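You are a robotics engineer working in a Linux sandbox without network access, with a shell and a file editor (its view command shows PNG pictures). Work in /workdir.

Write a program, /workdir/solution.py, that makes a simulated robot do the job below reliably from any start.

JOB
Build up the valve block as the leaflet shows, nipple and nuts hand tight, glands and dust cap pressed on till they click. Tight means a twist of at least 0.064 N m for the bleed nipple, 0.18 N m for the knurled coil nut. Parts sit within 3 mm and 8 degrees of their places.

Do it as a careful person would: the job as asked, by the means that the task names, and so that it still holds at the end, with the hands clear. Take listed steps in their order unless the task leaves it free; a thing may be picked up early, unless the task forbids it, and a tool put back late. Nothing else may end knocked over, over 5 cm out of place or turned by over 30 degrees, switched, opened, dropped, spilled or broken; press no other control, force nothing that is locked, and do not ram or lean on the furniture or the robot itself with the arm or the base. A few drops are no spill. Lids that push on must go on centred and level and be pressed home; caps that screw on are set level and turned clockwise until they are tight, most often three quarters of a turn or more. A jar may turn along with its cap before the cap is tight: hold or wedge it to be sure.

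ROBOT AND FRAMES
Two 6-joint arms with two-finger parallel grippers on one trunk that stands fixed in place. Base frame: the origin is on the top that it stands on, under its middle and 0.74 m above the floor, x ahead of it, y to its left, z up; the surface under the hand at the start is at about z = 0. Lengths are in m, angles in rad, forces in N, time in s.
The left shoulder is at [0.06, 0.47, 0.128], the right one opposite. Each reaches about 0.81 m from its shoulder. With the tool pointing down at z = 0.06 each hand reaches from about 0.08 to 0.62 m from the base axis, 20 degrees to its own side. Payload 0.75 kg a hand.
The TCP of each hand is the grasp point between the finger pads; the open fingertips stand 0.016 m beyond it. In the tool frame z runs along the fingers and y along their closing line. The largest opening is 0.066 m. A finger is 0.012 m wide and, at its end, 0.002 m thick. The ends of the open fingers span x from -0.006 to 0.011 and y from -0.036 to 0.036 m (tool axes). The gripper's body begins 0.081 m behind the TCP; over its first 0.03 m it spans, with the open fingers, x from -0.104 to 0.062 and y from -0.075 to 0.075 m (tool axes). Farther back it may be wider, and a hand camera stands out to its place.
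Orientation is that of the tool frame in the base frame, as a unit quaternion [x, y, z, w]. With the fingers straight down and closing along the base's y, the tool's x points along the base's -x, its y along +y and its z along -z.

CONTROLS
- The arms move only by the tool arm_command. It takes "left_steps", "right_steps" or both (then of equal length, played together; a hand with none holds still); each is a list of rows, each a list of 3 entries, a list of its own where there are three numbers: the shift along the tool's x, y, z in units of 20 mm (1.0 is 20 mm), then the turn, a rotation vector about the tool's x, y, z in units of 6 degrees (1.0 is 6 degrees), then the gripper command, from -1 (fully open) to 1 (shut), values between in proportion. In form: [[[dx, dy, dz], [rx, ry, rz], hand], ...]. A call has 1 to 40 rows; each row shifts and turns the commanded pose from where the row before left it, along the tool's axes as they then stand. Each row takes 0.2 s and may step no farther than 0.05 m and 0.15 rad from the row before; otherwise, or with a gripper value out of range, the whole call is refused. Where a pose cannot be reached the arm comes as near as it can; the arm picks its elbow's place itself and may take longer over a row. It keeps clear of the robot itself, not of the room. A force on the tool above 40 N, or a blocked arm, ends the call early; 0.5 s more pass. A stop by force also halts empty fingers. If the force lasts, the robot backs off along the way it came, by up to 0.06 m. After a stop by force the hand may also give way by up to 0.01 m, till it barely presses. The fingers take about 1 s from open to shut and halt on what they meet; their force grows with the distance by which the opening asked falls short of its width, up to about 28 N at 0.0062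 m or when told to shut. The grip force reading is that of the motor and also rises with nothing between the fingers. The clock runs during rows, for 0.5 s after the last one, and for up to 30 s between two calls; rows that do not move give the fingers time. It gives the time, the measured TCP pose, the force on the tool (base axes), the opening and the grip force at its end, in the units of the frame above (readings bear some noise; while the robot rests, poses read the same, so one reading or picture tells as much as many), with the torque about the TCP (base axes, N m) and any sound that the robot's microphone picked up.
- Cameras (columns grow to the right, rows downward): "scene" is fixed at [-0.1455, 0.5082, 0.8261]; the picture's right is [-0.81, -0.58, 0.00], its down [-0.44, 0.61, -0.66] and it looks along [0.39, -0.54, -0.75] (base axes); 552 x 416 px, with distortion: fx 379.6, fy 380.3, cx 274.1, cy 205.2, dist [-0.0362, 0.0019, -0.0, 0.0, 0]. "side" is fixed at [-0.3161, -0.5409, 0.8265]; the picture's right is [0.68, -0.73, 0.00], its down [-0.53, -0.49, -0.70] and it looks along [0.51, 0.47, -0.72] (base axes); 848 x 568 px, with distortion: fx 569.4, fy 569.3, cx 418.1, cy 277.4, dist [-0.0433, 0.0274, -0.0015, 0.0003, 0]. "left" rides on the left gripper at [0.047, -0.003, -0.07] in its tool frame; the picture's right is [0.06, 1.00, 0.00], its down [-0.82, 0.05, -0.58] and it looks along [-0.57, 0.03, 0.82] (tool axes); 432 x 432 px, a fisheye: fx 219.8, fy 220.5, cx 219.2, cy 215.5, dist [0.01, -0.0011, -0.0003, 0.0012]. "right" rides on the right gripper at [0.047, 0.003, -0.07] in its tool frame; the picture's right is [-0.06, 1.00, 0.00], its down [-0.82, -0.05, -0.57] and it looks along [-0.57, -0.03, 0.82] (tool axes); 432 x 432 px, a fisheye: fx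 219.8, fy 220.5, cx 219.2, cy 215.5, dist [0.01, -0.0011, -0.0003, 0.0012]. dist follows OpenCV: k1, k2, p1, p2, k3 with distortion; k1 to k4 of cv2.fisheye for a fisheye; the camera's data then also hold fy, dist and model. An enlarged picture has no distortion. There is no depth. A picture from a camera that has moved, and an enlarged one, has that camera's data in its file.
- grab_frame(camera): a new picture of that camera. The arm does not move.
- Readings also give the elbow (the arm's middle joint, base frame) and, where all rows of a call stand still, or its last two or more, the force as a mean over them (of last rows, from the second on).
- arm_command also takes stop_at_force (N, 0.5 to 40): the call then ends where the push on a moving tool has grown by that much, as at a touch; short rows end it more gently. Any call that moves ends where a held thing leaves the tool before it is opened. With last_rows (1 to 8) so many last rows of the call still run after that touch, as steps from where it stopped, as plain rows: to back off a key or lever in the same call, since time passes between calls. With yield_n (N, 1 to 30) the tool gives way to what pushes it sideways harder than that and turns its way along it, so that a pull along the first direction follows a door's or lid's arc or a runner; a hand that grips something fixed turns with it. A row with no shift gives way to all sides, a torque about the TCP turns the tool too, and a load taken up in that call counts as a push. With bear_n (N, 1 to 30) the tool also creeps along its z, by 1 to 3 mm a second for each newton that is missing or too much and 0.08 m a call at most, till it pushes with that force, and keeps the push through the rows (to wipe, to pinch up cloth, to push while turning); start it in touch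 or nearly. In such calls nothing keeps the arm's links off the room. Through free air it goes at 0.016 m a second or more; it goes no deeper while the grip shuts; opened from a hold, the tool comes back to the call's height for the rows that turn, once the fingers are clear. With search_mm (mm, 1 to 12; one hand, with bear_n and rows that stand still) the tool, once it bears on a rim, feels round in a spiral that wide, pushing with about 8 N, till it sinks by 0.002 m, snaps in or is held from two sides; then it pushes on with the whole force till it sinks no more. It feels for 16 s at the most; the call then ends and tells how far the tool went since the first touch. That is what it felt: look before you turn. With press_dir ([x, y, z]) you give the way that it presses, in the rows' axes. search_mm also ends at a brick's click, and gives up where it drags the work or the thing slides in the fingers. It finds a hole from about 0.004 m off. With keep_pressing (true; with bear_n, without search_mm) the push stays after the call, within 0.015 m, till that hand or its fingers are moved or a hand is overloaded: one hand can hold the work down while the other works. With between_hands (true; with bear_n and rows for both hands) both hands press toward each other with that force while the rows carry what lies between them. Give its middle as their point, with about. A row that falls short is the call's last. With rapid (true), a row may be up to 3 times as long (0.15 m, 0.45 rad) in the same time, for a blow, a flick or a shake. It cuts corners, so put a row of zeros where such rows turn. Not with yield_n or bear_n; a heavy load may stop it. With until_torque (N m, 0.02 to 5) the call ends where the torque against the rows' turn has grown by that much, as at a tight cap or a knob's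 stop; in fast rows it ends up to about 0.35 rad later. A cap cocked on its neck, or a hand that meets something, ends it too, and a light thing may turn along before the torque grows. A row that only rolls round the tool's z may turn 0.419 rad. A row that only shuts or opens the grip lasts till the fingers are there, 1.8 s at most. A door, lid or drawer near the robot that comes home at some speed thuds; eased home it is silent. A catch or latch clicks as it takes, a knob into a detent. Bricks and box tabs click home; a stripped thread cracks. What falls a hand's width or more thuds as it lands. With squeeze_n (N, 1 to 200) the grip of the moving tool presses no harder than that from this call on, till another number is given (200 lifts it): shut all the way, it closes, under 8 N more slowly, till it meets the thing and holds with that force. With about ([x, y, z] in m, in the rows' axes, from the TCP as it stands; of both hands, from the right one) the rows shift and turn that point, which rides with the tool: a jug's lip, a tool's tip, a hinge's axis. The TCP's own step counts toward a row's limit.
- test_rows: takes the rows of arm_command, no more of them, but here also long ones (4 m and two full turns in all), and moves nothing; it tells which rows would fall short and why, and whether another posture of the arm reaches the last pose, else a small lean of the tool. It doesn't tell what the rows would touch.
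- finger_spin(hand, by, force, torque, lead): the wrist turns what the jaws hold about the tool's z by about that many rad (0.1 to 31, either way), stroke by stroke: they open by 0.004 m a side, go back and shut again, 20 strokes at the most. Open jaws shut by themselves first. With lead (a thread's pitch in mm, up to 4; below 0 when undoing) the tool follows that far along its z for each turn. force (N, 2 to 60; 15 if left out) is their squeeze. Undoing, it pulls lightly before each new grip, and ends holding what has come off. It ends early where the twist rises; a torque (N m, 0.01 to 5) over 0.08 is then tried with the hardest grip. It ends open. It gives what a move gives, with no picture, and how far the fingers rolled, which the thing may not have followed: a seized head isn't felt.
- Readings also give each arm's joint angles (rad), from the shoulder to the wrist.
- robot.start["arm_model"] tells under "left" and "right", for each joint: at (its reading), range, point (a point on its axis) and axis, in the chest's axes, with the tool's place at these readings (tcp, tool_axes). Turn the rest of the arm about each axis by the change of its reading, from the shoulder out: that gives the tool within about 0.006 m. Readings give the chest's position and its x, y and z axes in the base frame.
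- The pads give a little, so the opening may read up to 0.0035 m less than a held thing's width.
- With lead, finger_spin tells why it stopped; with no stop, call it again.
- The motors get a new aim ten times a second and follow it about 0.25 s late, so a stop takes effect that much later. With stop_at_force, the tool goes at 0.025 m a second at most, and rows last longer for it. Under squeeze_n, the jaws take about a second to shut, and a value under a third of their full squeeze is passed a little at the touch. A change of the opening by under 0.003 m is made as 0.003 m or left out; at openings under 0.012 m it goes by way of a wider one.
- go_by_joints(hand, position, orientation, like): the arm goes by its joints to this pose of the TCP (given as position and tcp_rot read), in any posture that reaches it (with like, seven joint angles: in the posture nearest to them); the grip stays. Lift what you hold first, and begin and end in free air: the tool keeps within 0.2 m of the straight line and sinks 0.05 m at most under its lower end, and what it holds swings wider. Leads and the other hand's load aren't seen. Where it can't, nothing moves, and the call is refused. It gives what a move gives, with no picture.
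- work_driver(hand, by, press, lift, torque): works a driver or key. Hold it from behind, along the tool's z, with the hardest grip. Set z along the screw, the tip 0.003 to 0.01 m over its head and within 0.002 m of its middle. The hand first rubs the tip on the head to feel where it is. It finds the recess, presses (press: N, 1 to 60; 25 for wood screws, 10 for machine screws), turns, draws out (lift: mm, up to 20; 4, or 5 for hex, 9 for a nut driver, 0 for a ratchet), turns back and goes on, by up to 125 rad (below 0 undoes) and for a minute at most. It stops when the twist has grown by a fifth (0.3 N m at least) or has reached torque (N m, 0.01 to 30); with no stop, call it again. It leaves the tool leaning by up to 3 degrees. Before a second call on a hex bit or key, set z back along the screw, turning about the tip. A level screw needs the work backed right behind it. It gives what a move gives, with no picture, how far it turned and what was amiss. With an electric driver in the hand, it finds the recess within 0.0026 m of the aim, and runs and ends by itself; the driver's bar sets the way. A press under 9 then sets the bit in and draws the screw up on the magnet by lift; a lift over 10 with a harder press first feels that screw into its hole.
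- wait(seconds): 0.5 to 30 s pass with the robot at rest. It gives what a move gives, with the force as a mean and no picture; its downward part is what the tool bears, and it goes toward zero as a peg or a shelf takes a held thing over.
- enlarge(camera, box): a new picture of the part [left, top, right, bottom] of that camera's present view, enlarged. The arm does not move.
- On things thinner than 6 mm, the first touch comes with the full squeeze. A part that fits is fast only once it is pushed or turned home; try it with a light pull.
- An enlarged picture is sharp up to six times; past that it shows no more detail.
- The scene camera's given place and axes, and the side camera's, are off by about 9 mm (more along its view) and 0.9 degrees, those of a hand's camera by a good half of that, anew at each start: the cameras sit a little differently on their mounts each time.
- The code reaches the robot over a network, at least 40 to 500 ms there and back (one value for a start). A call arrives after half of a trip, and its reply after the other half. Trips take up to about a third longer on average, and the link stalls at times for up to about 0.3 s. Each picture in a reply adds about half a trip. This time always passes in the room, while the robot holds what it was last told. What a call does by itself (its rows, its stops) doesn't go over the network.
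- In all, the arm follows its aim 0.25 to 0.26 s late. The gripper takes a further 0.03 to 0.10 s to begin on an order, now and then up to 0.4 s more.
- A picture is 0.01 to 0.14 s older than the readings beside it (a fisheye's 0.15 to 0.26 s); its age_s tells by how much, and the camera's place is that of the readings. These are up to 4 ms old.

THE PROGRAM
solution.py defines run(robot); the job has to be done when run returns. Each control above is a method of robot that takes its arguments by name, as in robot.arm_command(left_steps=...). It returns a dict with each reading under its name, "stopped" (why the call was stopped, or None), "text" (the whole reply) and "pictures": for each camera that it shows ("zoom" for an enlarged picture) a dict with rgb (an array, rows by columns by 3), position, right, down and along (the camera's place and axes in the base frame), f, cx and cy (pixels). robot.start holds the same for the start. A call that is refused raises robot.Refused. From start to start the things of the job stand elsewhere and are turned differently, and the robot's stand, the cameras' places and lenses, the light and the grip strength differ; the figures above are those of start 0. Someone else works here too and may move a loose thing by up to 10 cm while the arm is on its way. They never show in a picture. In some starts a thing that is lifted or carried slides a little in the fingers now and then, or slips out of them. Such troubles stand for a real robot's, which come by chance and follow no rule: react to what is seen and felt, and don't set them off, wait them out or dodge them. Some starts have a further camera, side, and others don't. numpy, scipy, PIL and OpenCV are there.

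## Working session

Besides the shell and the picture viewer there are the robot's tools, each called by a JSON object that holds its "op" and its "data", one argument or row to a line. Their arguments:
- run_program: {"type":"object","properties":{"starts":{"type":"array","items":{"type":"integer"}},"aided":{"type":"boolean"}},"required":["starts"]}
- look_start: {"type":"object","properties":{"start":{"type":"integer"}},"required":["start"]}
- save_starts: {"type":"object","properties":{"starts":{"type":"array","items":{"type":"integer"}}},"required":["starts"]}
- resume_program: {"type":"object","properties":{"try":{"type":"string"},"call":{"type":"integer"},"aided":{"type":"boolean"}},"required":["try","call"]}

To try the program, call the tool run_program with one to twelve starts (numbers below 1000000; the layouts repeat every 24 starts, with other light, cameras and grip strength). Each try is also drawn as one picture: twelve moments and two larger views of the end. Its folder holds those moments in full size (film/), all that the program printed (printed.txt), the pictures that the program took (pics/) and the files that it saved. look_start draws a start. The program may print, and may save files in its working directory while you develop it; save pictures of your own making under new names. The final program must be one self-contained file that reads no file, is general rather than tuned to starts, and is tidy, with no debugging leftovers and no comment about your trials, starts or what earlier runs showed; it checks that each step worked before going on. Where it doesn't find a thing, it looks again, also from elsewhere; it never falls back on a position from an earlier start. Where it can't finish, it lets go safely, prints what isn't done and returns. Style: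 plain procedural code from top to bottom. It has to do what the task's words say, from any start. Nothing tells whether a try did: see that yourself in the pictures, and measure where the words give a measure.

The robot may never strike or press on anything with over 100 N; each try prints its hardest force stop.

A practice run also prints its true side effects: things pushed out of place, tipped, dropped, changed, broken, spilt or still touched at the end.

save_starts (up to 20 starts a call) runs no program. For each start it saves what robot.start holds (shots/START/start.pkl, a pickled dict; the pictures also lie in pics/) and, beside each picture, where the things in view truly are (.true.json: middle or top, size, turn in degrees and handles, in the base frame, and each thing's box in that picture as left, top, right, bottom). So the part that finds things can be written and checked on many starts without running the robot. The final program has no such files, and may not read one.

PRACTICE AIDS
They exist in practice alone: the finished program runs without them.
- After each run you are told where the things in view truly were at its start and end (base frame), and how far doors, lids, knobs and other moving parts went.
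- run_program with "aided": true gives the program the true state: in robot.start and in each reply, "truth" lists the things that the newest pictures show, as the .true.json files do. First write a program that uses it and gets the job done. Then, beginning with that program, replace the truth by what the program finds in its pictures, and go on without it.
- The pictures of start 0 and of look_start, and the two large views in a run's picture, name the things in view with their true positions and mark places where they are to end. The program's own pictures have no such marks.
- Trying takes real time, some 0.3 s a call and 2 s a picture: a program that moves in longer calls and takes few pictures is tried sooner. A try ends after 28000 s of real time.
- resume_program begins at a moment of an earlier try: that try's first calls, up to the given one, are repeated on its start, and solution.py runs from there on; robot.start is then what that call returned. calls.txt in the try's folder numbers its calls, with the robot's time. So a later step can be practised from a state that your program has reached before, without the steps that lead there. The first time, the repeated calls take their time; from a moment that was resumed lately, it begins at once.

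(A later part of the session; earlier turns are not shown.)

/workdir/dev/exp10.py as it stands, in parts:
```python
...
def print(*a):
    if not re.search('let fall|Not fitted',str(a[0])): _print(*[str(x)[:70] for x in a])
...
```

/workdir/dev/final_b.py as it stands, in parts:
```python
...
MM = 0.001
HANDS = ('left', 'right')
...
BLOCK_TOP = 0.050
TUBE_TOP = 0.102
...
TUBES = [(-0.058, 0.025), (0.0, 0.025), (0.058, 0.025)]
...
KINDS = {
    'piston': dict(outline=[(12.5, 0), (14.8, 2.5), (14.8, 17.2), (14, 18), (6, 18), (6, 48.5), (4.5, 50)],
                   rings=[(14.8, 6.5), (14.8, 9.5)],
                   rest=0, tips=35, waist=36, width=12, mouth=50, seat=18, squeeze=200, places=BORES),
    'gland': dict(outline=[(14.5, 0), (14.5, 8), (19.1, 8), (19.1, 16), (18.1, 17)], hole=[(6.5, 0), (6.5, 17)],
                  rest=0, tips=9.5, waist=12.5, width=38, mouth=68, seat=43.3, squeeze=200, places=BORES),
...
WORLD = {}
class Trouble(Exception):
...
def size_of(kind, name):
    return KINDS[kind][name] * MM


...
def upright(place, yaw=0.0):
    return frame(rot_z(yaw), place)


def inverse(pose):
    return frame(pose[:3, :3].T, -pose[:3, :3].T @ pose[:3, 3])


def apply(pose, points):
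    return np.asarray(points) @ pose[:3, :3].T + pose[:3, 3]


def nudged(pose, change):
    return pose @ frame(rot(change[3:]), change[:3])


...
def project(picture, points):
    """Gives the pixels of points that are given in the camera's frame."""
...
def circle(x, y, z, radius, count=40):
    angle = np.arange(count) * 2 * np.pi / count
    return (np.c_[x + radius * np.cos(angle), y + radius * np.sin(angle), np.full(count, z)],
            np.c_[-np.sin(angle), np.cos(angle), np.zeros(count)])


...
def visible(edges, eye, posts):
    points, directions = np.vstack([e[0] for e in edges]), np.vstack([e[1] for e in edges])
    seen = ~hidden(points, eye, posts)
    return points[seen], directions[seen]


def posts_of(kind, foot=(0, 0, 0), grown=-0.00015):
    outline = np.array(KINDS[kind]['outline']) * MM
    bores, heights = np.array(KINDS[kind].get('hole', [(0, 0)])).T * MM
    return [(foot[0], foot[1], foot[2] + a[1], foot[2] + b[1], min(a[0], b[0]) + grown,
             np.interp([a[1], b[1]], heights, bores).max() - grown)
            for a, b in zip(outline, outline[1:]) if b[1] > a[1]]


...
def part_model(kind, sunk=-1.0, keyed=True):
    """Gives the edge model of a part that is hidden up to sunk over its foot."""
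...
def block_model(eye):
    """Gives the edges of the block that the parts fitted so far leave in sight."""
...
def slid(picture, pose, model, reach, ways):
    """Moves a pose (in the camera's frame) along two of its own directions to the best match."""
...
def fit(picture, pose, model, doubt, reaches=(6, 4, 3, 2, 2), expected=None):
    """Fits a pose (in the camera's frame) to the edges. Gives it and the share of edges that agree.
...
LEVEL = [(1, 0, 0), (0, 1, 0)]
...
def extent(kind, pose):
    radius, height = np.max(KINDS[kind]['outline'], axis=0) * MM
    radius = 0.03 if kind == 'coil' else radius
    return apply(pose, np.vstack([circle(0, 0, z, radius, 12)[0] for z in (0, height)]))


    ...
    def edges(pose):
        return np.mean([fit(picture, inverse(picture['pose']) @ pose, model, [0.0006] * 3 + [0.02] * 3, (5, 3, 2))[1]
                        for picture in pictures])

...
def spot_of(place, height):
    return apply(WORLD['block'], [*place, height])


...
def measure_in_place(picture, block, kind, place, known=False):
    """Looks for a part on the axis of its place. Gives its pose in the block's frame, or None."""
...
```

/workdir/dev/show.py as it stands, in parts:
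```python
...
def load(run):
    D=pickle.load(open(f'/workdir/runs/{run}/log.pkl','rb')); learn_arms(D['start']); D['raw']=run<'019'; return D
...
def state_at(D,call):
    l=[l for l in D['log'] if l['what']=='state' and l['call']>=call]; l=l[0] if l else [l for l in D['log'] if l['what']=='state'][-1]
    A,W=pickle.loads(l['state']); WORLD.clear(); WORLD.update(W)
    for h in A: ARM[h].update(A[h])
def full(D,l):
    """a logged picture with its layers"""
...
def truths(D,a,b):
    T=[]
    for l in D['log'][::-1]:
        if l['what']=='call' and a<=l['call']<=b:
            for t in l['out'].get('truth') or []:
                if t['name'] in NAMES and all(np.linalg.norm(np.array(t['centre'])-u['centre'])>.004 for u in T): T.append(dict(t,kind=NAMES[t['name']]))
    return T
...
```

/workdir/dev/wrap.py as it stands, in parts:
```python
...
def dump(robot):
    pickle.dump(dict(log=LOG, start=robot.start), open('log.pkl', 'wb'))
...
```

View /workdir/v/a.png

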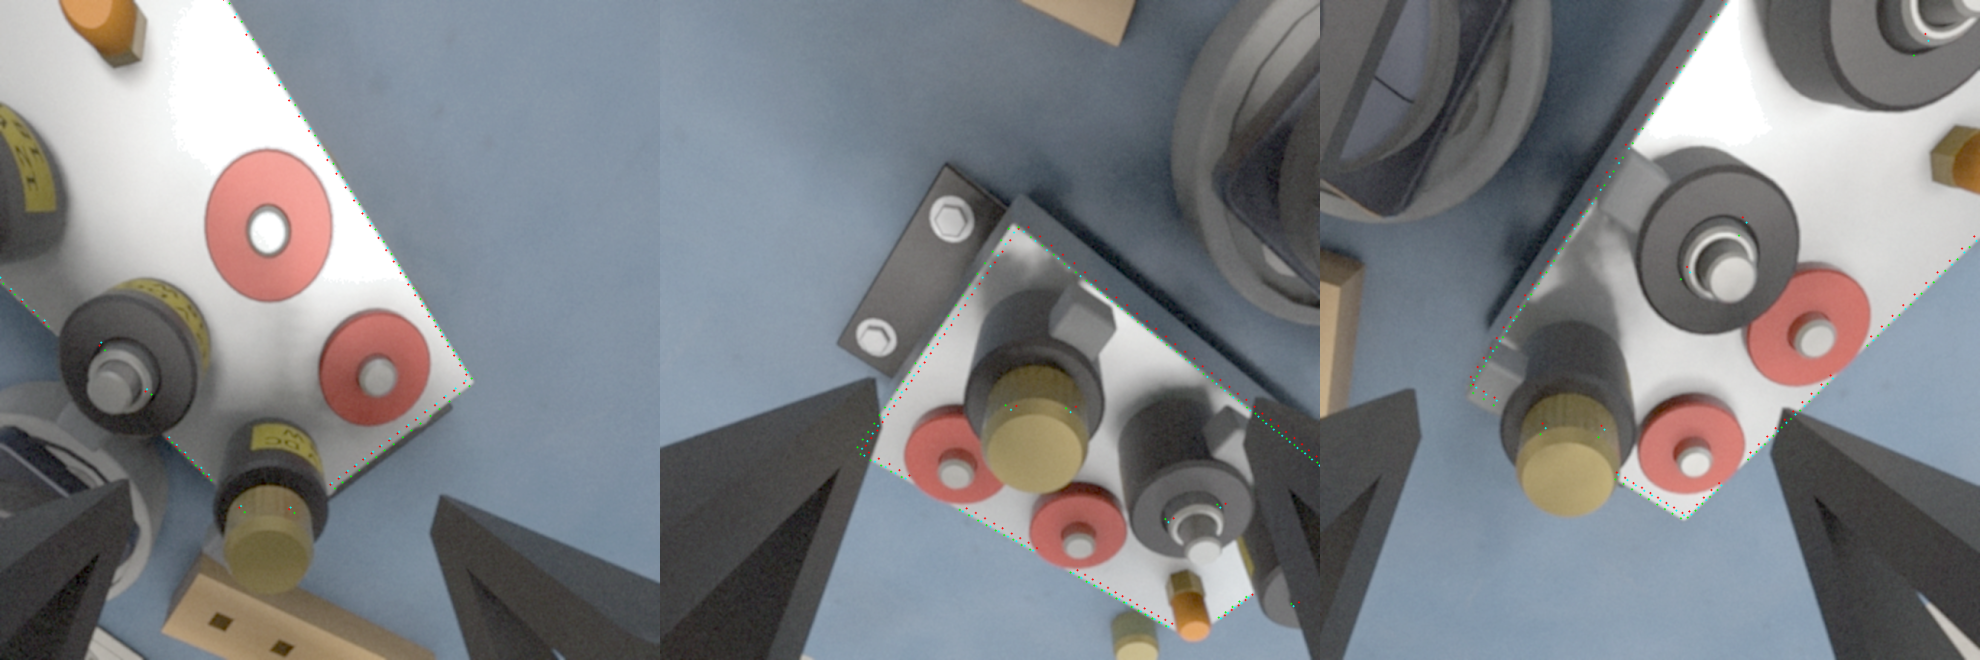

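```bash
cd /workdir; cat dev/wrap.py; cat dev/show.py; cat t59.py; ls runs | tr '\n' ' '; ls runs/029_start17 runs/024_start12* ; cat runs/029_start17/pics/783_zoom.json
```

```text
import pickle, time, traceback
np.set_printoptions(precision=2, suppress=True, linewidth=200)
LOG = []
def slim(p): return {k: v for k, v in p.items() if k not in ('soft', 'edges', 'fingers', 'colours')}
def note(what, **k):
    if 'picture' in k: k['picture'] = slim(k['picture'])
    LOG.append(dict(what=what, call=CALLS[0], fitted=list(WORLD.get('fitted', [])), **k))
CALLS = [0]
class Spy:
    def __init__(s, r): s.r = r; s.start = r.start; s.Refused = r.Refused
    def __getattr__(s, name):
        def f(**k):
            try: out = getattr(s.r, name)(**k)
            except s.Refused as e:
                LOG.append(dict(what='refused', name=name, args=k, text=str(e), call=CALLS[0])); raise
            CALLS[0] += 1
            LOG.append(dict(what='call', name=name, call=CALLS[0], args={a: (len(b) if a.endswith('steps') else b) for a, b in k.items()}, out={a: b for a, b in out.items() if a != 'pictures'},
                            aim={h: ARM[h]['aim'] for h in ARM}))
            return out
        return f
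def checkpoint(tag):
    LOG.append(dict(what='state', tag=tag, call=CALLS[0], state=pickle.dumps(({h: {k: v for k, v in a.items() if k != 'lens'} for h, a in ARM.items()}, {k: v for k, v in WORLD.items() if k != 'usual'}))))
    if tag == 'survey': LOG[-1]['usual'] = {k: (v * 255).astype(np.uint8) for k, v in WORLD['usual'].items()}
def dump(robot):
    pickle.dump(dict(log=LOG, start=robot.start), open('log.pkl', 'wb'))
def restore(robot):
    import base64, zlib
    S=pickle.loads(zlib.decompress(base64.b85decode(STATES)))
    def gap(s):
        if 'left_joint angles' in robot.start: return sum(np.abs(np.array(robot.start[h+'_joint angles'])[JOINTS]-s[0][h]['q']).sum() for h in HANDS)
        C=camera_pose(robot.start['pictures']['zoom']); ARM.update(s[0])
        return min(np.abs(forward(h,s[0][h]['q'])[0]@s[0][h]['mount']-C).sum() for h in HANDS)
    A,W,X=min(S,key=gap); ARM.update(A); WORLD.update(W); WORLD['usual']={k:v/np.float32(255) for k,v in W['usual'].items()}
    for h in HANDS: ARM[h]['lens']['rgb']=np.zeros((432,432,3),np.uint8)
    return X
def truth_near(reply,place,name):
    c=[t for t in reply.get('truth') or [] if name in t['name'] and np.hypot(t['centre'][0]-place[0],t['centre'][1]-place[1])<.02]
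    return c[0] if c else None
import pickle,sys,re,glob
for f in sorted(glob.glob('/workdir/src/*.py')): exec(open(f).read())
np.set_printoptions(precision=1,suppress=True,linewidth=220)
def load(run):
    D=pickle.load(open(f'/workdir/runs/{run}/log.pkl','rb')); learn_arms(D['start']); D['raw']=run<'019'; return D
NAMES={'piston':'piston','piston gland':'gland','bleed nipple':'nipple','dust cap':'cap','valve plunger':'plunger','coil seal':'seal','solenoid coil':'coil','knurled coil nut':'nut'}
def note(*a,**k): pass
def state_at(D,call):
    l=[l for l in D['log'] if l['what']=='state' and l['call']>=call]; l=l[0] if l else [l for l in D['log'] if l['what']=='state'][-1]
    A,W=pickle.loads(l['state']); WORLD.clear(); WORLD.update(W)
    for h in A: ARM[h].update(A[h])
def full(D,l):
    """a logged picture with its layers"""
    p=dict(l['picture']); c=[c for c in D['log'] if c['what']=='call' and c['call']<=l['call']]
    hand=[x for x in c if x['name']=='enlarge'][-1]['args']['camera']; gap=[x for x in c if hand+'_opening' in x['out']][-1]['out'][hand+'_opening']
    if D['raw']: p['rgb']=np.where(p['rgb'].min(axis=2,keepdims=True)>245,255,np.clip(p['rgb']*ARM[hand]['gains'],0,255)).astype(np.uint8)
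    p['soft']=cv2.GaussianBlur(np.sqrt(p['rgb'].astype(np.float32))*16,(0,0),0.9); p['fingers']=np.zeros(p['rgb'].shape[:2],np.uint8)
    for side in (1,-1):
        px=np.clip(project(p,apply(inverse(true_mount(hand)),finger_outline(gap)*[1,side,1])),-9000,9000); cv2.fillConvexPoly(p['fingers'],cv2.convexHull(px.astype(np.int32)),1)
    return p
def truths(D,a,b):
    T=[]
    for l in D['log'][::-1]:
        if l['what']=='call' and a<=l['call']<=b:
            for t in l['out'].get('truth') or []:
                if t['name'] in NAMES and all(np.linalg.norm(np.array(t['centre'])-u['centre'])>.004 for u in T): T.append(dict(t,kind=NAMES[t['name']]))
    return T
def extra(t):
    keep=[l for l in t.split('\n') if l and not re.match(r'(clock|left_|right_|chest|left joints allow|right joints allow)',l)]
    return ' | '.join(keep)
def show(run,verbose=False,a=0,b=9999):
    D=load(run); last=None
    for l in D['log']:
        w=l['what']
        if w=='call' and l['name'] not in('enlarge','test_rows'):
            o=l['out']; h=l['args'].get('hand') or [k for k in l['args'] if k.endswith('steps')][0][:-6] if l['name']!='wait' else 'left'; last=(o,h)
        if not a<=l['call']<=b: continue
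        if w=='call':
            if l['name'] in('enlarge','test_rows'): continue
            x=extra(o['text'])
            if verbose: print(l['call'],'%.0f'%o['clock'],l['name'][:3],list(l['args'].values()) if l['name']=='arm_command' else '',np.array(o[h+'_position'])*1000,np.array(o[h+'_force']),'%.2f'%o[h+'_wrist_torque'][2],'%.1f %.0f'%(o[h+'_opening']*1000,o[h+'_finger_force']),x)
            elif x: print(l['call'],l['name'],x)
        elif w in('survey','state','shiver','found','after') or w=='twist' and not verbose: 
            if w=='state': print(l['call'],'---',l['tag'])
        else:
            s=[]
            for k,v in l.items():
                if k in('what','call','fitted','picture','sunk','before','now','foot','mount','hand') or k=='pose' and w!='look' and w!='check': continue
                if isinstance(v,np.ndarray) and v.shape==(4,4): v=np.r_[v[:3,3]*1000,np.degrees(rotvec(v[:3,:3]))] if k!='held' else v[:3,3]*1000
                elif isinstance(v,np.ndarray): v=v*1000
                elif isinstance(v,float): v='%.1f'%(v*1000) if k in('width','to','z','low') else '%.2f'%v
                s.append('%s=%s'%(k,v))
            if w in('lower','bear','enter') and last: s.append('F=%s'%np.array(last[0][last[1]+'_force']))
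            print(l['call'],w,*s)
if __name__=='__main__':
    a=sys.argv[1:]; show(a[0],len(a)>1 and a[1]=='v',*map(int,a[2:]))
from t50 import *
import show; NOTE=[]; show.note=lambda w,**k: NOTE.append(k)
for kind in sys.argv[1:]:
    Z=[];Y={0:[],1:[]};SH=[];miss=0;false=0
    for a in A:
        if a['kind']!=kind: continue
        p=soft(a); WORLD['fitted']=a['fitted']; WORLD['block']=a['wb']; known=(kind,a['place']) in a['fitted']
        loc=measure_in_place(p,a['block'],kind,a['place'],known)
        spot=spot_of(a['place'],0); T=[t for t in a['truth'] if t['kind']==kind and np.hypot(*(t['centre'][:2]-spot[:2]))<.015]
        if loc is None: miss+=bool(T); continue
        if not T: false+=1; continue
        Z.append(loc[2,3]*1000-(T[0]['centre'][2]*1000-height_of(kind)*500)); SH.append(NOTE[-1]['share'])
        if kind=='coil': Y[known].append(np.degrees(wrap(yaw_of(loc)-np.radians(T[0]['yaw'])+np.sign(yaw_of(a['wb']))*np.pi/2)))
    print(kind,len(Z),'miss',miss,'false',false,'dz %.1f sd %.1f max %.1f share %.2f'%(np.mean(Z),np.std(Z),np.abs(Z).max(),np.mean(SH)))
    for k,v in Y.items():
        if v: print('  known',k,'yaw %.1f sd %.1f'%(np.mean(v),np.std(v)),np.sort(np.round(v)).astype(int))
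001_start0 004_start3 005_start0 006_start0 006_start6 007_start0 007_start2 007_start4 007_start6 008_start0 008_start2 008_start4 008_start6 009_start4 010_start6 011_start6 012_start0 013_start0 013_start10 013_start3 013_start7 014_start0 014_start3 014_start7 015_start0 015_start1 015_start10 015_start12 015_start13 015_start2 015_start3 015_start4 015_start5 015_start6 015_start8 015_start9 016_start0 017_start0 017_start2 017_start4 017_start5 017_start7 017_start9 018_start24 018_start25 018_start26 018_start27 018_start28 018_start29 018_start30 018_start31 018_start32 018_start33 018_start34 018_start35 021_start36 021_start37 021_start48 021_start51 021_start52 021_start55 021_start57 021_start59 022_start120 022_start121 022_start124 022_start126 022_start130 022_start131 022_start132 022_start133 023_start122 023_start123 023_start125 023_start127 023_start128 023_start129 023_start144 023_start145 024_start170 024_start171 024_start173 024_start175 024_start176 024_start177 025_start171 025_start195 026_start147 026_start149 026_start150 026_start154 027_start149 027_start150 028_start149 028_start150 029_start14 029_start15 029_start16 029_start17 runs/029_start17:
calls.txt
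film
film.png
pics
printed.txt
solution.py
{"position": [0.1423, 0.0048, 0.2254], "right": [0.7671, -0.6414, 0.0147], "down": [-0.5155, -0.6025, 0.6093], "along": [-0.382, -0.475, -0.7928], "f": 324.9, "cx": 182.2, "cy": 364.2, "age_s": 0.17}ls: cannot access 'runs/024_start12*': No such file or directory
```

```bash
cd /workdir; cat t50.py; ls -la after.pkl held*.pkl; grep -l "after.pkl" t*.py; for r in runs/02[1-8]*; do [ -f $r/log.pkl ] && echo -n "$r "; done; cat src/b_arm.py
```

```text
import sys; sys.path.insert(0,'/workdir/dev')
from show import *
from mont import mont
import os
if not os.path.exists('after.pkl'):
    A=[]
    for n in (0,1,2,3,4,5,6,8,9,10,12,13):
        D=load('015_start%d'%n)
        for l in D['log']:
            if l['what']=='after':
                state_at(D,l['call']); p=full(D,l); p.pop('soft'); A.append(dict(n=n,call=l['call'],kind=l['kind'],place=l['place'],block=l['block'],fitted=l['fitted'],picture=p,truth=truths(D,l['call']-1,l['call']),wb=WORLD['block']))
    pickle.dump(A,open('after.pkl','wb'))
A=pickle.load(open('after.pkl','rb'))
def soft(a):
    p=dict(a['picture']); p['soft']=cv2.GaussianBlur(np.sqrt(p['rgb'].astype(np.float32))*16,(0,0),0.9); return p
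if __name__=='__main__':
  R=[]
  for a in A:
    if a['kind'] not in('plunger','cap'): continue
    p=soft(a); lens=inverse(p['pose'])@a['block']
    for tube in TUBES:
        px=project(p,apply(lens,[[*tube,.102],[*tube,.112]]))
        if not (inside(p,px,15).all() and unhidden(p,px).all()): continue
        there=('plunger',tube) in a['fitted'] or (a['kind']=='plunger' and a['place']==tube and (a['n'],tube)!=(10,None))
        pose=lens@upright([*tube,.066]); eye=inverse(pose)[:3,3]
        e=part_model('plunger',.037,False)(eye); m1=edge_match(p,pose,e)/len(e[0])
        c=circle(0,0,.036,.0055,48); hid=hidden(c[0],eye,posts_of('plunger',grown=-.0006)); e2=(c[0][hid],c[1][hid]); m2=edge_match(p,pose,e2)/len(e2[0]) if hid.sum()>3 else np.nan
        if np.isnan(m2): continue
        top=circle(0,0,.046,.0046,48); far=top[0][:,:2]@eye[:2]<0; m3=edge_match(p,pose,(top[0][far],top[1][far]))/far.sum()
        u=px.mean(0).astype(int); crop=cv2.getRectSubPix(p['rgb'][...,::-1].copy(),(90,90),tuple(map(float,u)))
        R.append((there,m1,m2,m3,a['n'],a['call'],crop,a['place']==tube))
  for th in (False,True):
    r=[x for x in R if x[0]==th]; V=np.array([x[1:4] for x in r]); print(th,len(r)); print(np.percentile(np.c_[V,V[:,2]-V[:,1]],[0,3,10,50,90,97,100],axis=0).T.round(2).tolist())
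  r=sorted([x for x in R if x[0]],key=lambda x:x[3]-x[2])[:10]+sorted([x for x in R if not x[0]],key=lambda x:x[2]-x[3])[:10]
  ims=[]
  for x in r:
    im=cv2.resize(x[6],(180,180)); cv2.putText(im,'%d:%d %d'%(x[4],x[5],x[7]),(2,14),0,.5,(0,255,255),1); cv2.putText(im,'%.2f %.2f %.2f'%x[1:4],(2,174),0,.5,(0,255,255),1); ims.append(im)
  mont(ims,10,170)
-rw-r--r-- 1 agent agent 267000386 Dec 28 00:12 after.pkl
-rw-r--r-- 1 agent agent 207106882 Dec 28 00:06 held.pkl
-rw-r--r-- 1 agent agent 513794553 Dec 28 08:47 held2.pkl
t50.py
runs/021_start36 runs/021_start37 runs/021_start48 runs/021_start51 runs/021_start52 runs/021_start55 runs/021_start57 runs/021_start59 runs/022_start120 runs/022_start121 runs/022_start124 runs/022_start126 runs/022_start130 runs/022_start131 runs/022_start132 runs/022_start133 runs/023_start122 runs/023_start123 runs/023_start125 runs/023_start127 runs/023_start128 runs/023_start129 runs/023_start144 runs/023_start145 runs/025_start171 runs/025_start195 runs/026_start147 runs/026_start149 runs/026_start150 runs/026_start154 runs/027_start149 runs/027_start150 runs/028_start149 runs/028_start150 # ---------------------------------------------------------------- arms

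JOINTS = [0, 1, 3, 4, 5, 6]
SLIDING = np.array([2.5, 11, 7, 2, 3, 2.5]) * 0.001     # how far a moving joint trails its aim, rad
STICKING = np.array([3, 13, 10, 3, 8, 4]) * 0.001       # how far off its aim a joint may rest, rad
STIFFNESS = np.array([43, 265, 227, 10.4, 37, 10.4])    # N m per rad
PAD = np.array([0.003, 0, 0.016])                       # between the fingertips, in the tool frame
WRIST = 0.2                                             # from the TCP back to the wrist's middle
STRETCH = 0.588                                         # from the shoulder to the wrist at the most
FULLY_OPEN = 0.066
RAIL = np.array([(x, y, -0.09) for x in (-0.045, 0, 0.038) for y in np.linspace(-0.075, 0.075, 5)])


def learn_arms(start):
    chest = np.array(start['chest position'])
    for hand in HANDS:
        model = start['arm_model'][hand]
        axes = np.array(model['axis'])[JOINTS]
        points = np.array(model['point'])[JOINTS] + chest
        tool = frame(squared_up(model['tool_axes']), np.array(model['tcp']) + chest)
        lens = start['pictures'][hand]
        zero = np.array(model['at'])[JOINTS]
        ARM[hand] = dict(zero=zero, axes=axes / np.linalg.norm(axes, axis=1)[:, None], points=points, tool=tool,
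                         limits=np.array(model['range'])[JOINTS], shoulder=points[1], side=np.sign(points[1][1]),
                         lens=lens, gains=colour_gains(lens), mount=inverse(tool) @ camera_pose(lens),
                         error=np.zeros(12), q=zero, aim=zero, drift=np.zeros(6), opening=FULLY_OPEN,
                         reply=start, unsure=True)


def forward(hand, q):
    """Gives the tool's pose as it is read at the joint angles q, and its Jacobian."""
    arm = ARM[hand]
    pose = np.eye(4)
    axes, points = np.empty((6, 3)), np.empty((6, 3))
    for i in range(6):
        axes[i] = pose[:3, :3] @ arm['axes'][i]
        points[i] = apply(pose, arm['points'][i])
        turn = rot(arm['axes'][i] * (q[i] - arm['zero'][i]))
        pose = pose @ frame(turn, arm['points'][i] - turn @ arm['points'][i])
    pose = pose @ arm['tool']
    return pose, np.vstack([np.cross(axes, pose[:3, 3] - points).T, axes.T])


def pose_gap(goal, pose):
    return np.r_[goal[:3, 3] - pose[:3, 3], rotvec(goal[:3, :3] @ pose[:3, :3].T)]


def backward(hand, goal, q):
    """Gives the joint angles near q at which the tool's pose reads as goal."""
    q = np.array(q, float)
    for _ in range(30):
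        pose, jacobian = forward(hand, q)
        step = np.linalg.solve(jacobian.T @ jacobian + 1e-6 * np.eye(6), jacobian.T @ pose_gap(goal, pose))
        q += step * min(1, 0.4 / max(np.abs(step).max(), 1e-9))
        q[2] = max(q[2], 0.2)
        if np.abs(step).max() < 1e-5:
            break
    return q


def true_tool(hand, q=None):
    arm = ARM[hand]
    return forward(hand, (arm['q'] if q is None else q) + arm['error'][:6])[0]


def true_mount(hand):
    return nudged(ARM[hand]['mount'], ARM[hand]['error'][6:])


def bearing(hand, place):
    way = np.asarray(place)[:2] - ARM[hand]['shoulder'][:2]
    return np.arctan2(way[1], way[0])


def heading_of(tool):
    return np.arctan2(-tool[0, 1], tool[1, 1])


def roll_of(hand, pose):
    """Gives how far the tool is turned about the vertical, out of the arm's own plane."""
    return wrap(heading_of(pose) - bearing(hand, apply(pose, [0, 0, -WRIST])))


def tool_axes(yaw, lean=0.0):
    """Gives the axes of a tool that points down, leant about its closing line."""
    return rot_z(yaw) @ np.diag([-1.0, 1, -1]) @ rot([0, lean, 0])


def joints_for(hand, pose, near=None):
    """Gives the joint readings at which the tool truly has this pose."""
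    arm = ARM[hand]
    if near is None:
        near = [-arm['side'] * bearing(hand, pose[:3, 3]), 0.2, 1.5, 0, 1.4, arm['side'] * roll_of(hand, pose)]
    return backward(hand, pose, near + arm['error'][:6]) - arm['error'][:6]


def reach_left(hand, pose):
    """Gives the room left before the arm is stretched, meets its own base or is wound up at the wrist, in m."""
    shoulder = ARM[hand]['shoulder']
    stretch = np.linalg.norm(apply(pose, [0, 0, -WRIST]) - shoulder)
    rail = apply(pose, RAIL)
    folded = np.linalg.norm(rail[:, :2] - shoulder[:2], axis=1) - np.where(rail[:, 2] < 0.16, 0.108, 0.085)
    return min(STRETCH - stretch, stretch - 0.125, folded.min(), (2.85 - abs(roll_of(hand, pose))) * 0.1)


def within_reach(hand, pose):
    """Gives the pose, drawn toward the shoulder as far as the arm's length needs."""
    way = apply(pose, [0, 0, -WRIST]) - ARM[hand]['shoulder']
    most = np.sqrt(max((STRETCH - 0.001) ** 2 - way[2] ** 2, 0.01))
    return shifted(pose, np.r_[way[:2] * min(0, most / np.hypot(*way[:2]) - 1), 0])


def take_reply(hand, reply):
    arm = ARM[hand]
    read = frame(Rotation.from_quat(reply[hand + '_tcp_rot']).as_matrix(), reply[hand + '_position'])
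    q = np.array(reply[hand + '_joint angles'])[JOINTS]
    pose, jacobian = forward(hand, q)
    weights = 1 / np.array([0.00006] * 3 + [0.0008] * 3)
    system = np.vstack([jacobian * weights[:, None], np.eye(6) / 0.0004])
    arm['q'] = q + np.linalg.lstsq(system, np.r_[pose_gap(read, pose) * weights, np.zeros(6)], rcond=None)[0]
    arm['reply'] = reply


def sag(hand, q):
    """Gives by how much the joints come to rest beyond their aims under the arm's weight."""
    lever = -forward(hand, q)[1][2]
    return np.array([0, 0.05 * lever[1] - 0.006, 0.035 * lever[2], 0, 0, 0]) + ARM[hand]['drift']


def fix_aim(robot, hand):
    """Makes the pose that the rows count from known again. The hand must be in free air."""
    arm = ARM[hand]
    aim = arm['q'] - sag(hand, arm['q'])
    pose = forward(hand, aim)[0]
    try:
        take_reply(hand, robot.go_by_joints(hand=hand, position=pose[:3, 3].tolist(),
                                            orientation=Rotation.from_matrix(pose[:3, :3]).as_quat().tolist(),
                                            like=arm['reply'][hand + '_joint angles']))
    except robot.Refused:
        return
    arm['aim'] = aim
    arm['unsure'] = False


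def steps_between(hand, start, end, longest, widest):
    """Cuts a move of the joints into the fewest equal parts that rows can make. Gives their ends and their steps."""
    count = int(np.abs(end - start).max() / widest)
    while True:
        count += 1
        ends = np.linspace(start, end, count + 1)
        poses = [forward(hand, q)[0] for q in ends]
        steps = [inverse(a) @ b for a, b in zip(poses, poses[1:])]
        if all(np.linalg.norm(s[:3, 3]) < longest and np.linalg.norm(rotvec(s[:3, :3])) < widest for s in steps):
            return ends[1:], steps


def rows_for(hand, aims, longest=0.046, widest=0.14):
    """Turns joint aims into rows. Gives them with the aim that each one ends at."""
    grip = 1 - 2 * ARM[hand]['opening'] / FULLY_OPEN
    rows, passed = [], []
    for last, aim in zip([ARM[hand]['aim'], *aims], aims):
        ends, steps = steps_between(hand, last, aim, longest, widest)
        rows += [[(s[:3, 3] / 0.02).tolist(), (rotvec(s[:3, :3]) / np.radians(6)).tolist(), grip] for s in steps]
        passed += list(ends)
    return rows, passed


def play(robot, hand, aims, opening=None, **options):
    """Sends joint aims as rows. Tells whether the robot has let the arm go all the way."""
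    arm = ARM[hand]
    if opening is not None:
        arm['opening'] = float(np.clip(opening, 0, FULLY_OPEN))
    rows, passed = rows_for(hand, aims)
    for first in range(0, len(rows), 40):
        reply = robot.arm_command(**{hand + '_steps': rows[first:first + 40]}, **options)
        take_reply(hand, reply)
        WORLD['clicked'] |= bool(re.search('heard:.*(snap|click)', reply['text']))
        arm['aim'] = passed[first:first + 40][-1]
        if reply['stopped'] or 'out of reach' in reply['text']:
            arm['aim'], arm['unsure'] = arm['q'] - sag(hand, arm['q']), True
            if reply['stopped']:
                raise Trouble(reply['stopped'])
            fix_aim(robot, hand)
            return False
    return True


def joints_allow(hand, pose):
    q, (low, high) = joints_for(hand, pose), ARM[hand]['limits'].T
    return q[4] > 0.35 and (q > low + 0.08).all() and (q < high - 0.08).all()


def allowed(robot, hand, pose):
    """Asks the robot whether it would take the tool to this pose and a little nearer to its shoulder."""
    arm = ARM[hand]
    if not joints_allow(hand, pose):
        return False
    inward = arm['shoulder'][:2] - pose[:2, 3]
    middle = [0.24, 0.25 * arm['side'], 0.22]
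    poses = [frame(tool_axes(bearing(hand, middle) + roll_of(hand, pose)), middle),
             within_reach(hand, shifted(pose, [0, 0, 0.1])),
             shifted(pose, np.r_[0.008 * inward / np.hypot(*inward), 0])]
    rows = rows_for(hand, [joints_for(hand, pose) for pose in poses], 0.2, 0.6)[0]
    text = robot.test_rows(**{hand + '_steps': rows})['text']
    short = re.search(r'fall short: row ([\d, ]+)', text)
    numbers = [int(number) for number in re.findall(r'\d+', short.group(1))] if short else [0]
    return numbers[-1] < len(rows) or numbers[0] < len(rows) - 1 and 'another posture' in text


def straight(hand, start, end, pace=0.03):
    """Gives joint angles from start to end that keep the TCP on a straight line."""
    a, b = forward(hand, start)[0], forward(hand, end)[0]
    turn = max(np.abs(end - start).max(), np.linalg.norm(pose_gap(b, a)[3:]))
    count = int(max(np.linalg.norm(b[:3, 3] - a[:3, 3]) / pace, turn / 0.115)) + 2
    evenly = np.arange(1, count + 1) / count
    way, bend = [], 0
    for share in evenly - 0.5 * np.sin(2 * np.pi * evenly) / (2 * np.pi) * min(1, 6 / count):
        guess = start + (end - start) * share
        pose = frame(forward(hand, guess)[0][:3, :3], a[:3, 3] + (b[:3, 3] - a[:3, 3]) * share)
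        way.append(backward(hand, pose, guess + bend))
        bend = way[-1] - guess
    return way


def follow(robot, hand, way, push=0.0, opening=None, **options):
    """Moves through the joint angles of way, ahead of weight and friction, bearing down with push N."""
    aims, last = [], ARM[hand]['q']
    moving = np.zeros(6)
    for q in way:
        moving = np.clip(moving + (q - last) / 0.003, -1, 1)
        load = -forward(hand, q)[1][2] * push / STIFFNESS
        aims.append(q - sag(hand, q) + SLIDING * np.clip(moving + load / 0.003, -1, 1) + load)
        last = q
    play(robot, hand, aims, opening, **options)


def go(robot, hand, pose, pace=0.03, **options):
    """Moves the tool straight to a pose nearby."""
    q = ARM[hand]['q']
    follow(robot, hand, straight(hand, q, joints_for(hand, pose, q), pace), **options)


def shiver(robot, hand, goal, joints):
    """Frees these joints from friction with a fading shiver about goal, and learns how far off they rest."""
    arm = ARM[hand]
    middle = np.where(joints, goal - sag(hand, goal), arm['aim'])
    swings = [middle + STICKING * joints * size * (-1) ** i for i, size in enumerate(np.linspace(2.0, 0.6, 12))]
    if play(robot, hand, swings + [middle]):
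        off = (arm['q'] - goal) * joints
        note('shiver', hand=hand, q=arm['q'], middle=middle, goal=goal, joints=joints)
        arm['drift'] = np.clip(arm['drift'] + off * [0.5, 0.7, 0.7, 0.5, 0.5, 0.5], -2 * STICKING, 2 * STICKING)


def miss_of(hand, goal, point):
    return apply(true_tool(hand), point) - apply(true_tool(hand, goal), point)


def settle(robot, hand, goal, point, aside, above, tries=3):
    """Brings a point of the tool to within so much of where it is at the joint angles goal."""
    for _ in range(tries):
        miss = miss_of(hand, goal, point)
        if np.hypot(*miss[:2]) < aside and abs(miss[2]) < above:
            break
        shiver(robot, hand, goal, np.ones(6))


def blocked(hand):
    return ARM[hand]['reply'][hand + '_force'][2] > 12


def creep(robot, hand, goal, point, aside, above, tries=4):
    """Does the same without shivering, by moving the aims on by what is missing."""
    arm = ARM[hand]
    for _ in range(tries):
        miss = miss_of(hand, goal, point)
        if np.hypot(*miss[:2]) < aside and abs(miss[2]) < above or blocked(hand) and miss[2] > 0:
            break
        missing = goal - arm['q']
        way = np.sign(missing) * (np.abs(missing) > 0.002)
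        ahead = goal - sag(hand, goal) + SLIDING * way
        onward = arm['aim'] + 0.7 * missing * np.abs(way)
        play(robot, hand, [np.where((ahead - onward) * way > 0, ahead, onward)] * 2)


def point_speeds(hand, q, point):
    """Gives where a point of the tool is and how it moves with each joint."""
    pose, jacobian = forward(hand, q + ARM[hand]['error'][:6])
    lever = pose[:3, :3] @ point
    return pose[:3, 3] + lever, jacobian[:3] + np.cross(jacobian[3:].T, lever).T


def swung_to(hand, q, point, height):
    """Gives the joint angles at which the shoulder alone has brought a point of the tool to this height."""
    q = q.copy()
    for _ in range(3):
        place, speeds = point_speeds(hand, q, point)
        q[1] += (height - place[2]) / speeds[2, 1]
    return q


def take_aim(robot, hand, point, spot, allowed_miss):
    """Bends the wrist till the shoulder alone would bring a point of the tool down on spot. Gives the miss."""
    arm = ARM[hand]
    for attempt in range(9):
        place, speeds = point_speeds(hand, swung_to(hand, arm['q'], point, spot[2]), point)
        missing = (spot - place)[:2]
        if np.linalg.norm(missing) < allowed_miss + 0.00005 * attempt:
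            break
        goal = arm['q'].copy()
        goal[3:5] += np.linalg.solve(speeds[:2, 3:5], missing)
        shiver(robot, hand, goal, np.array([0, 0, 0, 1, 1, 0]))
    note('aim', tries=attempt, missing=missing)
    return np.linalg.norm(missing)


def ease(robot, hand):
    """Takes back whatever the hand presses with."""
    q = ARM[hand]['q']
    play(robot, hand, [q - sag(hand, q)] * 2)


def bear_down(robot, hand, force):
    """Presses straight down with about this force, or pulls up if it is below zero."""
    q = ARM[hand]['q']
    load = -forward(hand, q)[1][2] / STIFFNESS * force
    rest = q - sag(hand, q) + SLIDING * np.sign(load) * (np.abs(load) > 0.001)
    play(robot, hand, [rest + load * share for share in (0.3, 0.55, 0.75, 0.9, 1, 1)])


def set_fingers(robot, hand, opening, **options):
    play(robot, hand, [ARM[hand]['aim']], opening, **options)
    return ARM[hand]['reply'][hand + '_opening']
```

```bash
cd /workdir; cat > t94.py <<'E'
import sys,os,glob; sys.path.insert(0,'/workdir/dev')
from show import *
B=[]
for r in sorted(glob.glob('runs/02[1-6]_*')):
    if not os.path.exists(r+'/log.pkl'): continue
    run=r.split('/')[1]; D=load(run); L=D['log']; out=[]
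    for i,l in enumerate(L):
        if l['what']!='block': continue
        state_at(D,l['call']); 
        hand=[x for x in L[:i] if x['what']=='call' and x['name']=='enlarge'][-1]['args']['camera']
        p=full(D,l); p.pop('soft')
        nxt=L[i+1] if i+1<len(L) else {}
        if nxt.get('what')=='after':
            kind,place=nxt['kind'],nxt['place']; cover=extent(kind,upright(spot_of(place,size_of(kind,'seat')))); mode='after'
        else:
            h=[x for x in L[:i] if x['what']=='held'][-1]; kind=h['kind']; cover=extent(kind,h['pose']); mode='held'
            todo=[q for q in KINDS[kind]['places'] if (kind,q) not in l['fitted']]; place=todo[0]
        B.append(dict(run=run,call=l['call'],hand=hand,picture=p,cover=cover,mode=mode,kind=kind,place=place,fitted=l['fitted'],wb=WORLD['block'],share=l['share'],pose=l['pose'],truth=truths(D,l['call']-1,l['call']) if mode=='after' else []))
        out.append(B[-1])
    for h in HANDS:
        o=[b for b in out if b['hand']==h]
        if o:
            d=np.array([apply(b['pose'],[*b['place'],.05])-apply(b['wb'],[*b['place'],.05]) for b in o])*1000
            print(run,h,len(o),'mean',d.mean(0),'max %.1f'%np.linalg.norm(d[:,:2],axis=1).max(),'share min %.2f med %.2f'%(min(b['share'] for b in o),np.median([b['share'] for b in o])),flush=True)
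pickle.dump(B,open('blocks.pkl','wb')); print(len(B))
E
time python3 t94.py; ls -la blocks.pkl; free -g
```

```text
021_start36 left 12 mean [ 0.2  0.4 -0. ] max 1.0 share min 0.74 med 0.83
021_start36 right 60 mean [-0.1  0.  -0.2] max 1.1 share min 0.84 med 0.90
021_start37 left 24 mean [-0.  -0.4  0.2] max 1.3 share min 0.71 med 0.87
021_start37 right 16 mean [0.8 0.5 0.4] max 2.6 share min 0.59 med 0.71
021_start48 left 21 mean [ 0.1 -0.1  0. ] max 1.1 share min 0.71 med 0.83
021_start48 right 22 mean [-0.   0.3  0. ] max 1.3 share min 0.87 med 0.93
021_start51 left 6 mean [-0.6  0.5 -0.3] max 1.1 share min 0.75 med 0.87
021_start51 right 33 mean [-0.  -0.1 -0.1] max 0.9 share min 0.74 med 0.94
021_start52 left 23 mean [-0.1  0.  -0.3] max 0.5 share min 0.77 med 0.92
021_start52 right 8 mean [ 0.1  0.1 -0.2] max 0.6 share min 0.72 med 0.86
021_start55 left 17 mean [ 0.  -0.2  0.4] max 0.5 share min 0.80 med 0.89
021_start55 right 29 mean [-0.1  0.1  0.3] max 1.1 share min 0.80 med 0.93
021_start57 left 20 mean [ 0.4 -0.  -0.2] max 0.9 share min 0.76 med 0.82
021_start57 right 19 mean [ 0.1 -0.1  0. ] max 1.0 share min 0.87 med 0.94
021_start59 left 48 mean [-0.5 -0.2  0.1] max 1.4 share min 0.62 med 0.80
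021_start59 right 16 mean [ 0.1  0.  -0.1] max 1.0 share min 0.76 med 0.85
022_start120 left 19 mean [ 0.2 -0.4  0.2] max 1.0 share min 0.70 med 0.89
022_start120 right 24 mean [-0.3  0.1  0. ] max 1.2 share min 0.79 med 0.94
022_start121 left 19 mean [ 0.1  0.  -0.2] max 0.9 share min 0.73 med 0.78
022_start121 right 24 mean [ 0.1 -0.2 -0. ] max 0.8 share min 0.80 med 0.96
022_start124 left 20 mean [ 0.3  0.5 -0.3] max 1.7 share min 0.76 med 0.89
022_start124 right 26 mean [-0.2 -0.3  0.1] max 1.2 share min 0.65 med 0.94
022_start126 left 19 mean [-0.1  0.5 -0.4] max 1.4 share min 0.50 med 0.84
022_start126 right 24 mean [-0.1 -0.2 -0.1] max 1.3 share min 0.68 med 0.92
022_start130 left 19 mean [-0.   0.1 -0.3] max 1.1 share min 0.62 med 0.80
022_start130 right 24 mean [-0.2  0.4  0.4] max 1.5 share min 0.73 med 0.92
022_start131 left 20 mean [-0.1  0.1 -0. ] max 1.3 share min 0.81 med 0.90
022_start131 right 24 mean [-0.1 -0.3  0. ] max 1.9 share min 0.82 med 0.97
022_start132 left 24 mean [0.  0.8 0.1] max 2.0 share min 0.52 med 0.93
022_start132 right 19 mean [0.  0.2 0. ] max 1.5 share min 0.78 med 0.91
022_start133 left 19 mean [ 0.2 -0.6  0.3] max 2.0 share min 0.30 med 0.90
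022_start133 right 26 mean [-0.4  0.4  0.4] max 2.3 share min 0.51 med 0.91
023_start122 left 22 mean [0.5 0.1 0.2] max 1.2 share min 0.78 med 0.88
023_start122 right 30 mean [-0.1 -0.4 -0.1] max 1.2 share min 0.71 med 0.87
023_start123 left 9 mean [-0.1  0.4  0. ] max 0.8 share min 0.72 med 0.88
023_start123 right 30 mean [-0.1  0.2  0. ] max 0.6 share min 0.76 med 0.88
023_start125 left 13 mean [ 0.1 -0.1  0.1] max 0.6 share min 0.65 med 0.85
023_start125 right 29 mean [-0.6 -0.  -0.3] max 1.6 share min 0.63 med 0.75
023_start127 left 26 mean [ 0.2 -0.2  0.3] max 1.0 share min 0.85 med 0.97
023_start127 right 32 mean [0.1 0.4 0.5] max 1.5 share min 0.74 med 0.83
023_start128 left 19 mean [0.3 0.1 0.2] max 1.0 share min 0.78 med 0.93
023_start128 right 21 mean [0.  0.2 0.1] max 1.0 share min 0.75 med 0.92
023_start129 left 13 mean [ 0.2  0.  -0. ] max 0.6 share min 0.79 med 0.88
023_start129 right 40 mean [ 0.1  0.1 -0.1] max 0.9 share min 0.59 med 0.92
023_start144 left 14 mean [-0.2 -0.7  0.1] max 1.7 share min 0.78 med 0.83
023_start144 right 30 mean [-0.1  0.1  0.3] max 0.9 share min 0.82 med 0.93
023_start145 left 20 mean [0.  0.  0.1] max 1.0 share min 0.87 med 0.92
023_start145 right 30 mean [ 0.1 -0.2  0.1] max 0.9 share min 0.73 med 0.96
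025_start171 left 26 mean [ 0.2  0.1 -0. ] max 1.0 share min 0.70 med 0.94
025_start171 right 28 mean [ 0.  -0.1  0.1] max 0.8 share min 0.78 med 0.91
025_start195 left 17 mean [0.3 0.3 0. ] max 1.5 share min 0.70 med 0.87
025_start195 right 26 mean [ 0.2 -0.   0.1] max 0.9 share min 0.75 med 0.91
026_start147 left 19 mean [0.5 0.4 0.1] max 1.7 share min 0.69 med 0.88
026_start147 right 28 mean [ 0.  -0.1  0.1] max 0.8 share min 0.75 med 0.89
026_start149 left 24 mean [-0.  -0.5  0.3] max 1.0 share min 0.71 med 0.94
026_start149 right 25 mean [-0.4  0.2  0. ] max 1.2 share min 0.69 med 0.89
026_start150 left 27 mean [-0.   0.5 -0.5] max 1.1 share min 0.69 med 0.86
026_start150 right 4 mean [0.1 0.5 0. ] max 1.1 share min 0.90 med 0.93
026_start154 left 22 mean [0.1 0.  0.1] max 1.5 share min 0.70 med 0.91
026_start154 right 29 mean [-0.2  0.3  0.2] max 1.4 share min 0.70 med 0.93
1377
-rw-r--r-- 1 agent agent 1032715364 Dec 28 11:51 blocks.pkl
               total        used        free      shared  buff/cache   available
Mem:               3           0           2           0           1           3
Swap:              0           0           0
real	0m13.777s
user	0m10.608s
sys	0m3.192s
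```

```bash
cd /workdir; cat > t95.py <<'E'
import sys,os,glob,time; sys.path.insert(0,'/workdir/dev')
from show import *
np.set_printoptions(precision=2)
B=pickle.load(open('blocks.pkl','rb'))[int(sys.argv[1])::6]
DOUBT=(0.001, 0.001, 0.0005, 0.003, 0.003, 0.004)
def masked(b):
    p=dict(b['picture']); p['soft']=cv2.GaussianBlur(np.sqrt(p['rgb'].astype(np.float32))*16,(0,0),0.9); q=dict(p,fingers=p['fingers'].copy())
    cv2.fillConvexPoly(q['fingers'],cv2.convexHull(project(p,apply(inverse(p['pose']),b['cover'])).astype(np.int32)),1); return p,q
def A(p,e): 
    s,sh=fit(p,e,block_model,DOUBT,(5,4,3,2,2)); return (s,sh) if sh>.5 else (e,sh)
def Bm(p,e,model=block_model,doubt=DOUBT):
    f=[fit(p,g,model,doubt,(5,4,3,2,2)) for g in (e,slid(p,e,model,12,LEVEL))]
    s,sh=max(f,key=lambda r:r[1]); return (s,sh) if sh>.5 else (e,sh)
def rich(eye):
    pts,dirs=block_model(eye); edges=[]; posts=[]
    for kind,place in WORLD['fitted']:
        posts+=posts_of(kind,(*place,size_of(kind,'seat')),-0.0003)
        if kind in RIMS: r,h=RIMS[kind]; edges.append(circle(*place,size_of(kind,'seat')+h*MM,r*MM,24))
    posts+=[(*t,BLOCK_TOP,TUBE_TOP-.0007,.0077,0) for t in TUBES]
    if not edges: return pts,dirs
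    a,b=visible(edges,eye,posts); return np.vstack([pts,a]),np.vstack([dirs,b])
RIMS={'gland':(19.1,16),'coil':(19.1,38.5)}
W2=(0.002, 0.002, 0.001, 0.005, 0.005, 0.005)
M={'A':A,'B':Bm,'Bw':lambda p,e:Bm(p,e,block_model,W2),'C':lambda p,e:Bm(p,e,rich),'Cw':lambda p,e:Bm(p,e,rich,W2)}
rng=np.random.default_rng(0); R={m:[] for m in M}; S={m:[] for m in M}; O={m:[] for m in M}
for b in B:
    WORLD['fitted']=b['fitted']; WORLD['block']=b['wb']; p,q=masked(b); e=inverse(p['pose'])@b['wb']
    top=[*b['place'],size_of(b['kind'],'mouth')]
    a=rng.uniform(0,6.3); d=np.r_[2.5*np.cos(a),2.5*np.sin(a),rng.normal()*.7]*MM; e2=nudged(e,np.r_[d,0,0,rng.normal()*.003])
    part=None
    if b['mode']=='after' and b['kind'] in('piston','nut','coil') and (b['kind'],b['place']) not in b['fitted']:
        s0=M['Cw'](q,e)[0]; loc=measure_in_place(p,p['pose']@s0,b['kind'],b['place'])
        if loc is not None:
            rim=BLOCK_TOP if b['kind']=='piston' else 0
            s,sh=fit(p,s0@loc,part_model(b['kind'],rim-loc[2,3]),(.003,.003,.0002,.002,.002,.1),(4,3,2,2))
            if sh>.6: part=s
    for m,f in M.items():
        s,sh=f(q,e); s2,sh2=f(q,e2); R[m].append(np.linalg.norm((inverse(s)@s2@[*top,1]-[*top,1])[:2])*1000); S[m].append(sh)
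        if part is not None: O[m].append(np.linalg.norm((inverse(s)@part)[:2,3]-b['place'])*1000)
for m in M: print(m,'perturbed gap pct50/90/97/max',np.percentile(R[m],[50,90,97,100]),'share',np.percentile(S[m],[0,3,10,50]),'part off',len(O[m]),np.percentile(O[m],[50,90,97,100]))
E
time python3 t95.py 0
```

```text
A perturbed gap pct50/90/97/max [1.28 3.05 3.38 4.4 ] share [0.3  0.7  0.77 0.9 ] part off 29 [0.23 0.37 0.53 0.7 ]
B perturbed gap pct50/90/97/max [0.05 0.25 0.5  2.47] share [0.59 0.71 0.77 0.9 ] part off 29 [0.23 0.37 0.53 0.69]
Bw perturbed gap pct50/90/97/max [0.03 0.13 0.33 5.26] share [0.65 0.73 0.8  0.9 ] part off 29 [0.16 0.38 0.54 0.68]
C perturbed gap pct50/90/97/max [0.06 0.39 2.55 3.49] share [0.55 0.7  0.77 0.87] part off 29 [0.17 0.48 0.78 1.26]
Cw perturbed gap pct50/90/97/max [0.03 0.16 1.92 3.5 ] share [0.63 0.72 0.78 0.88] part off 29 [0.18 0.45 0.53 0.68]
real	3m28.731s
user	3m24.030s
sys	0m1.106s
```

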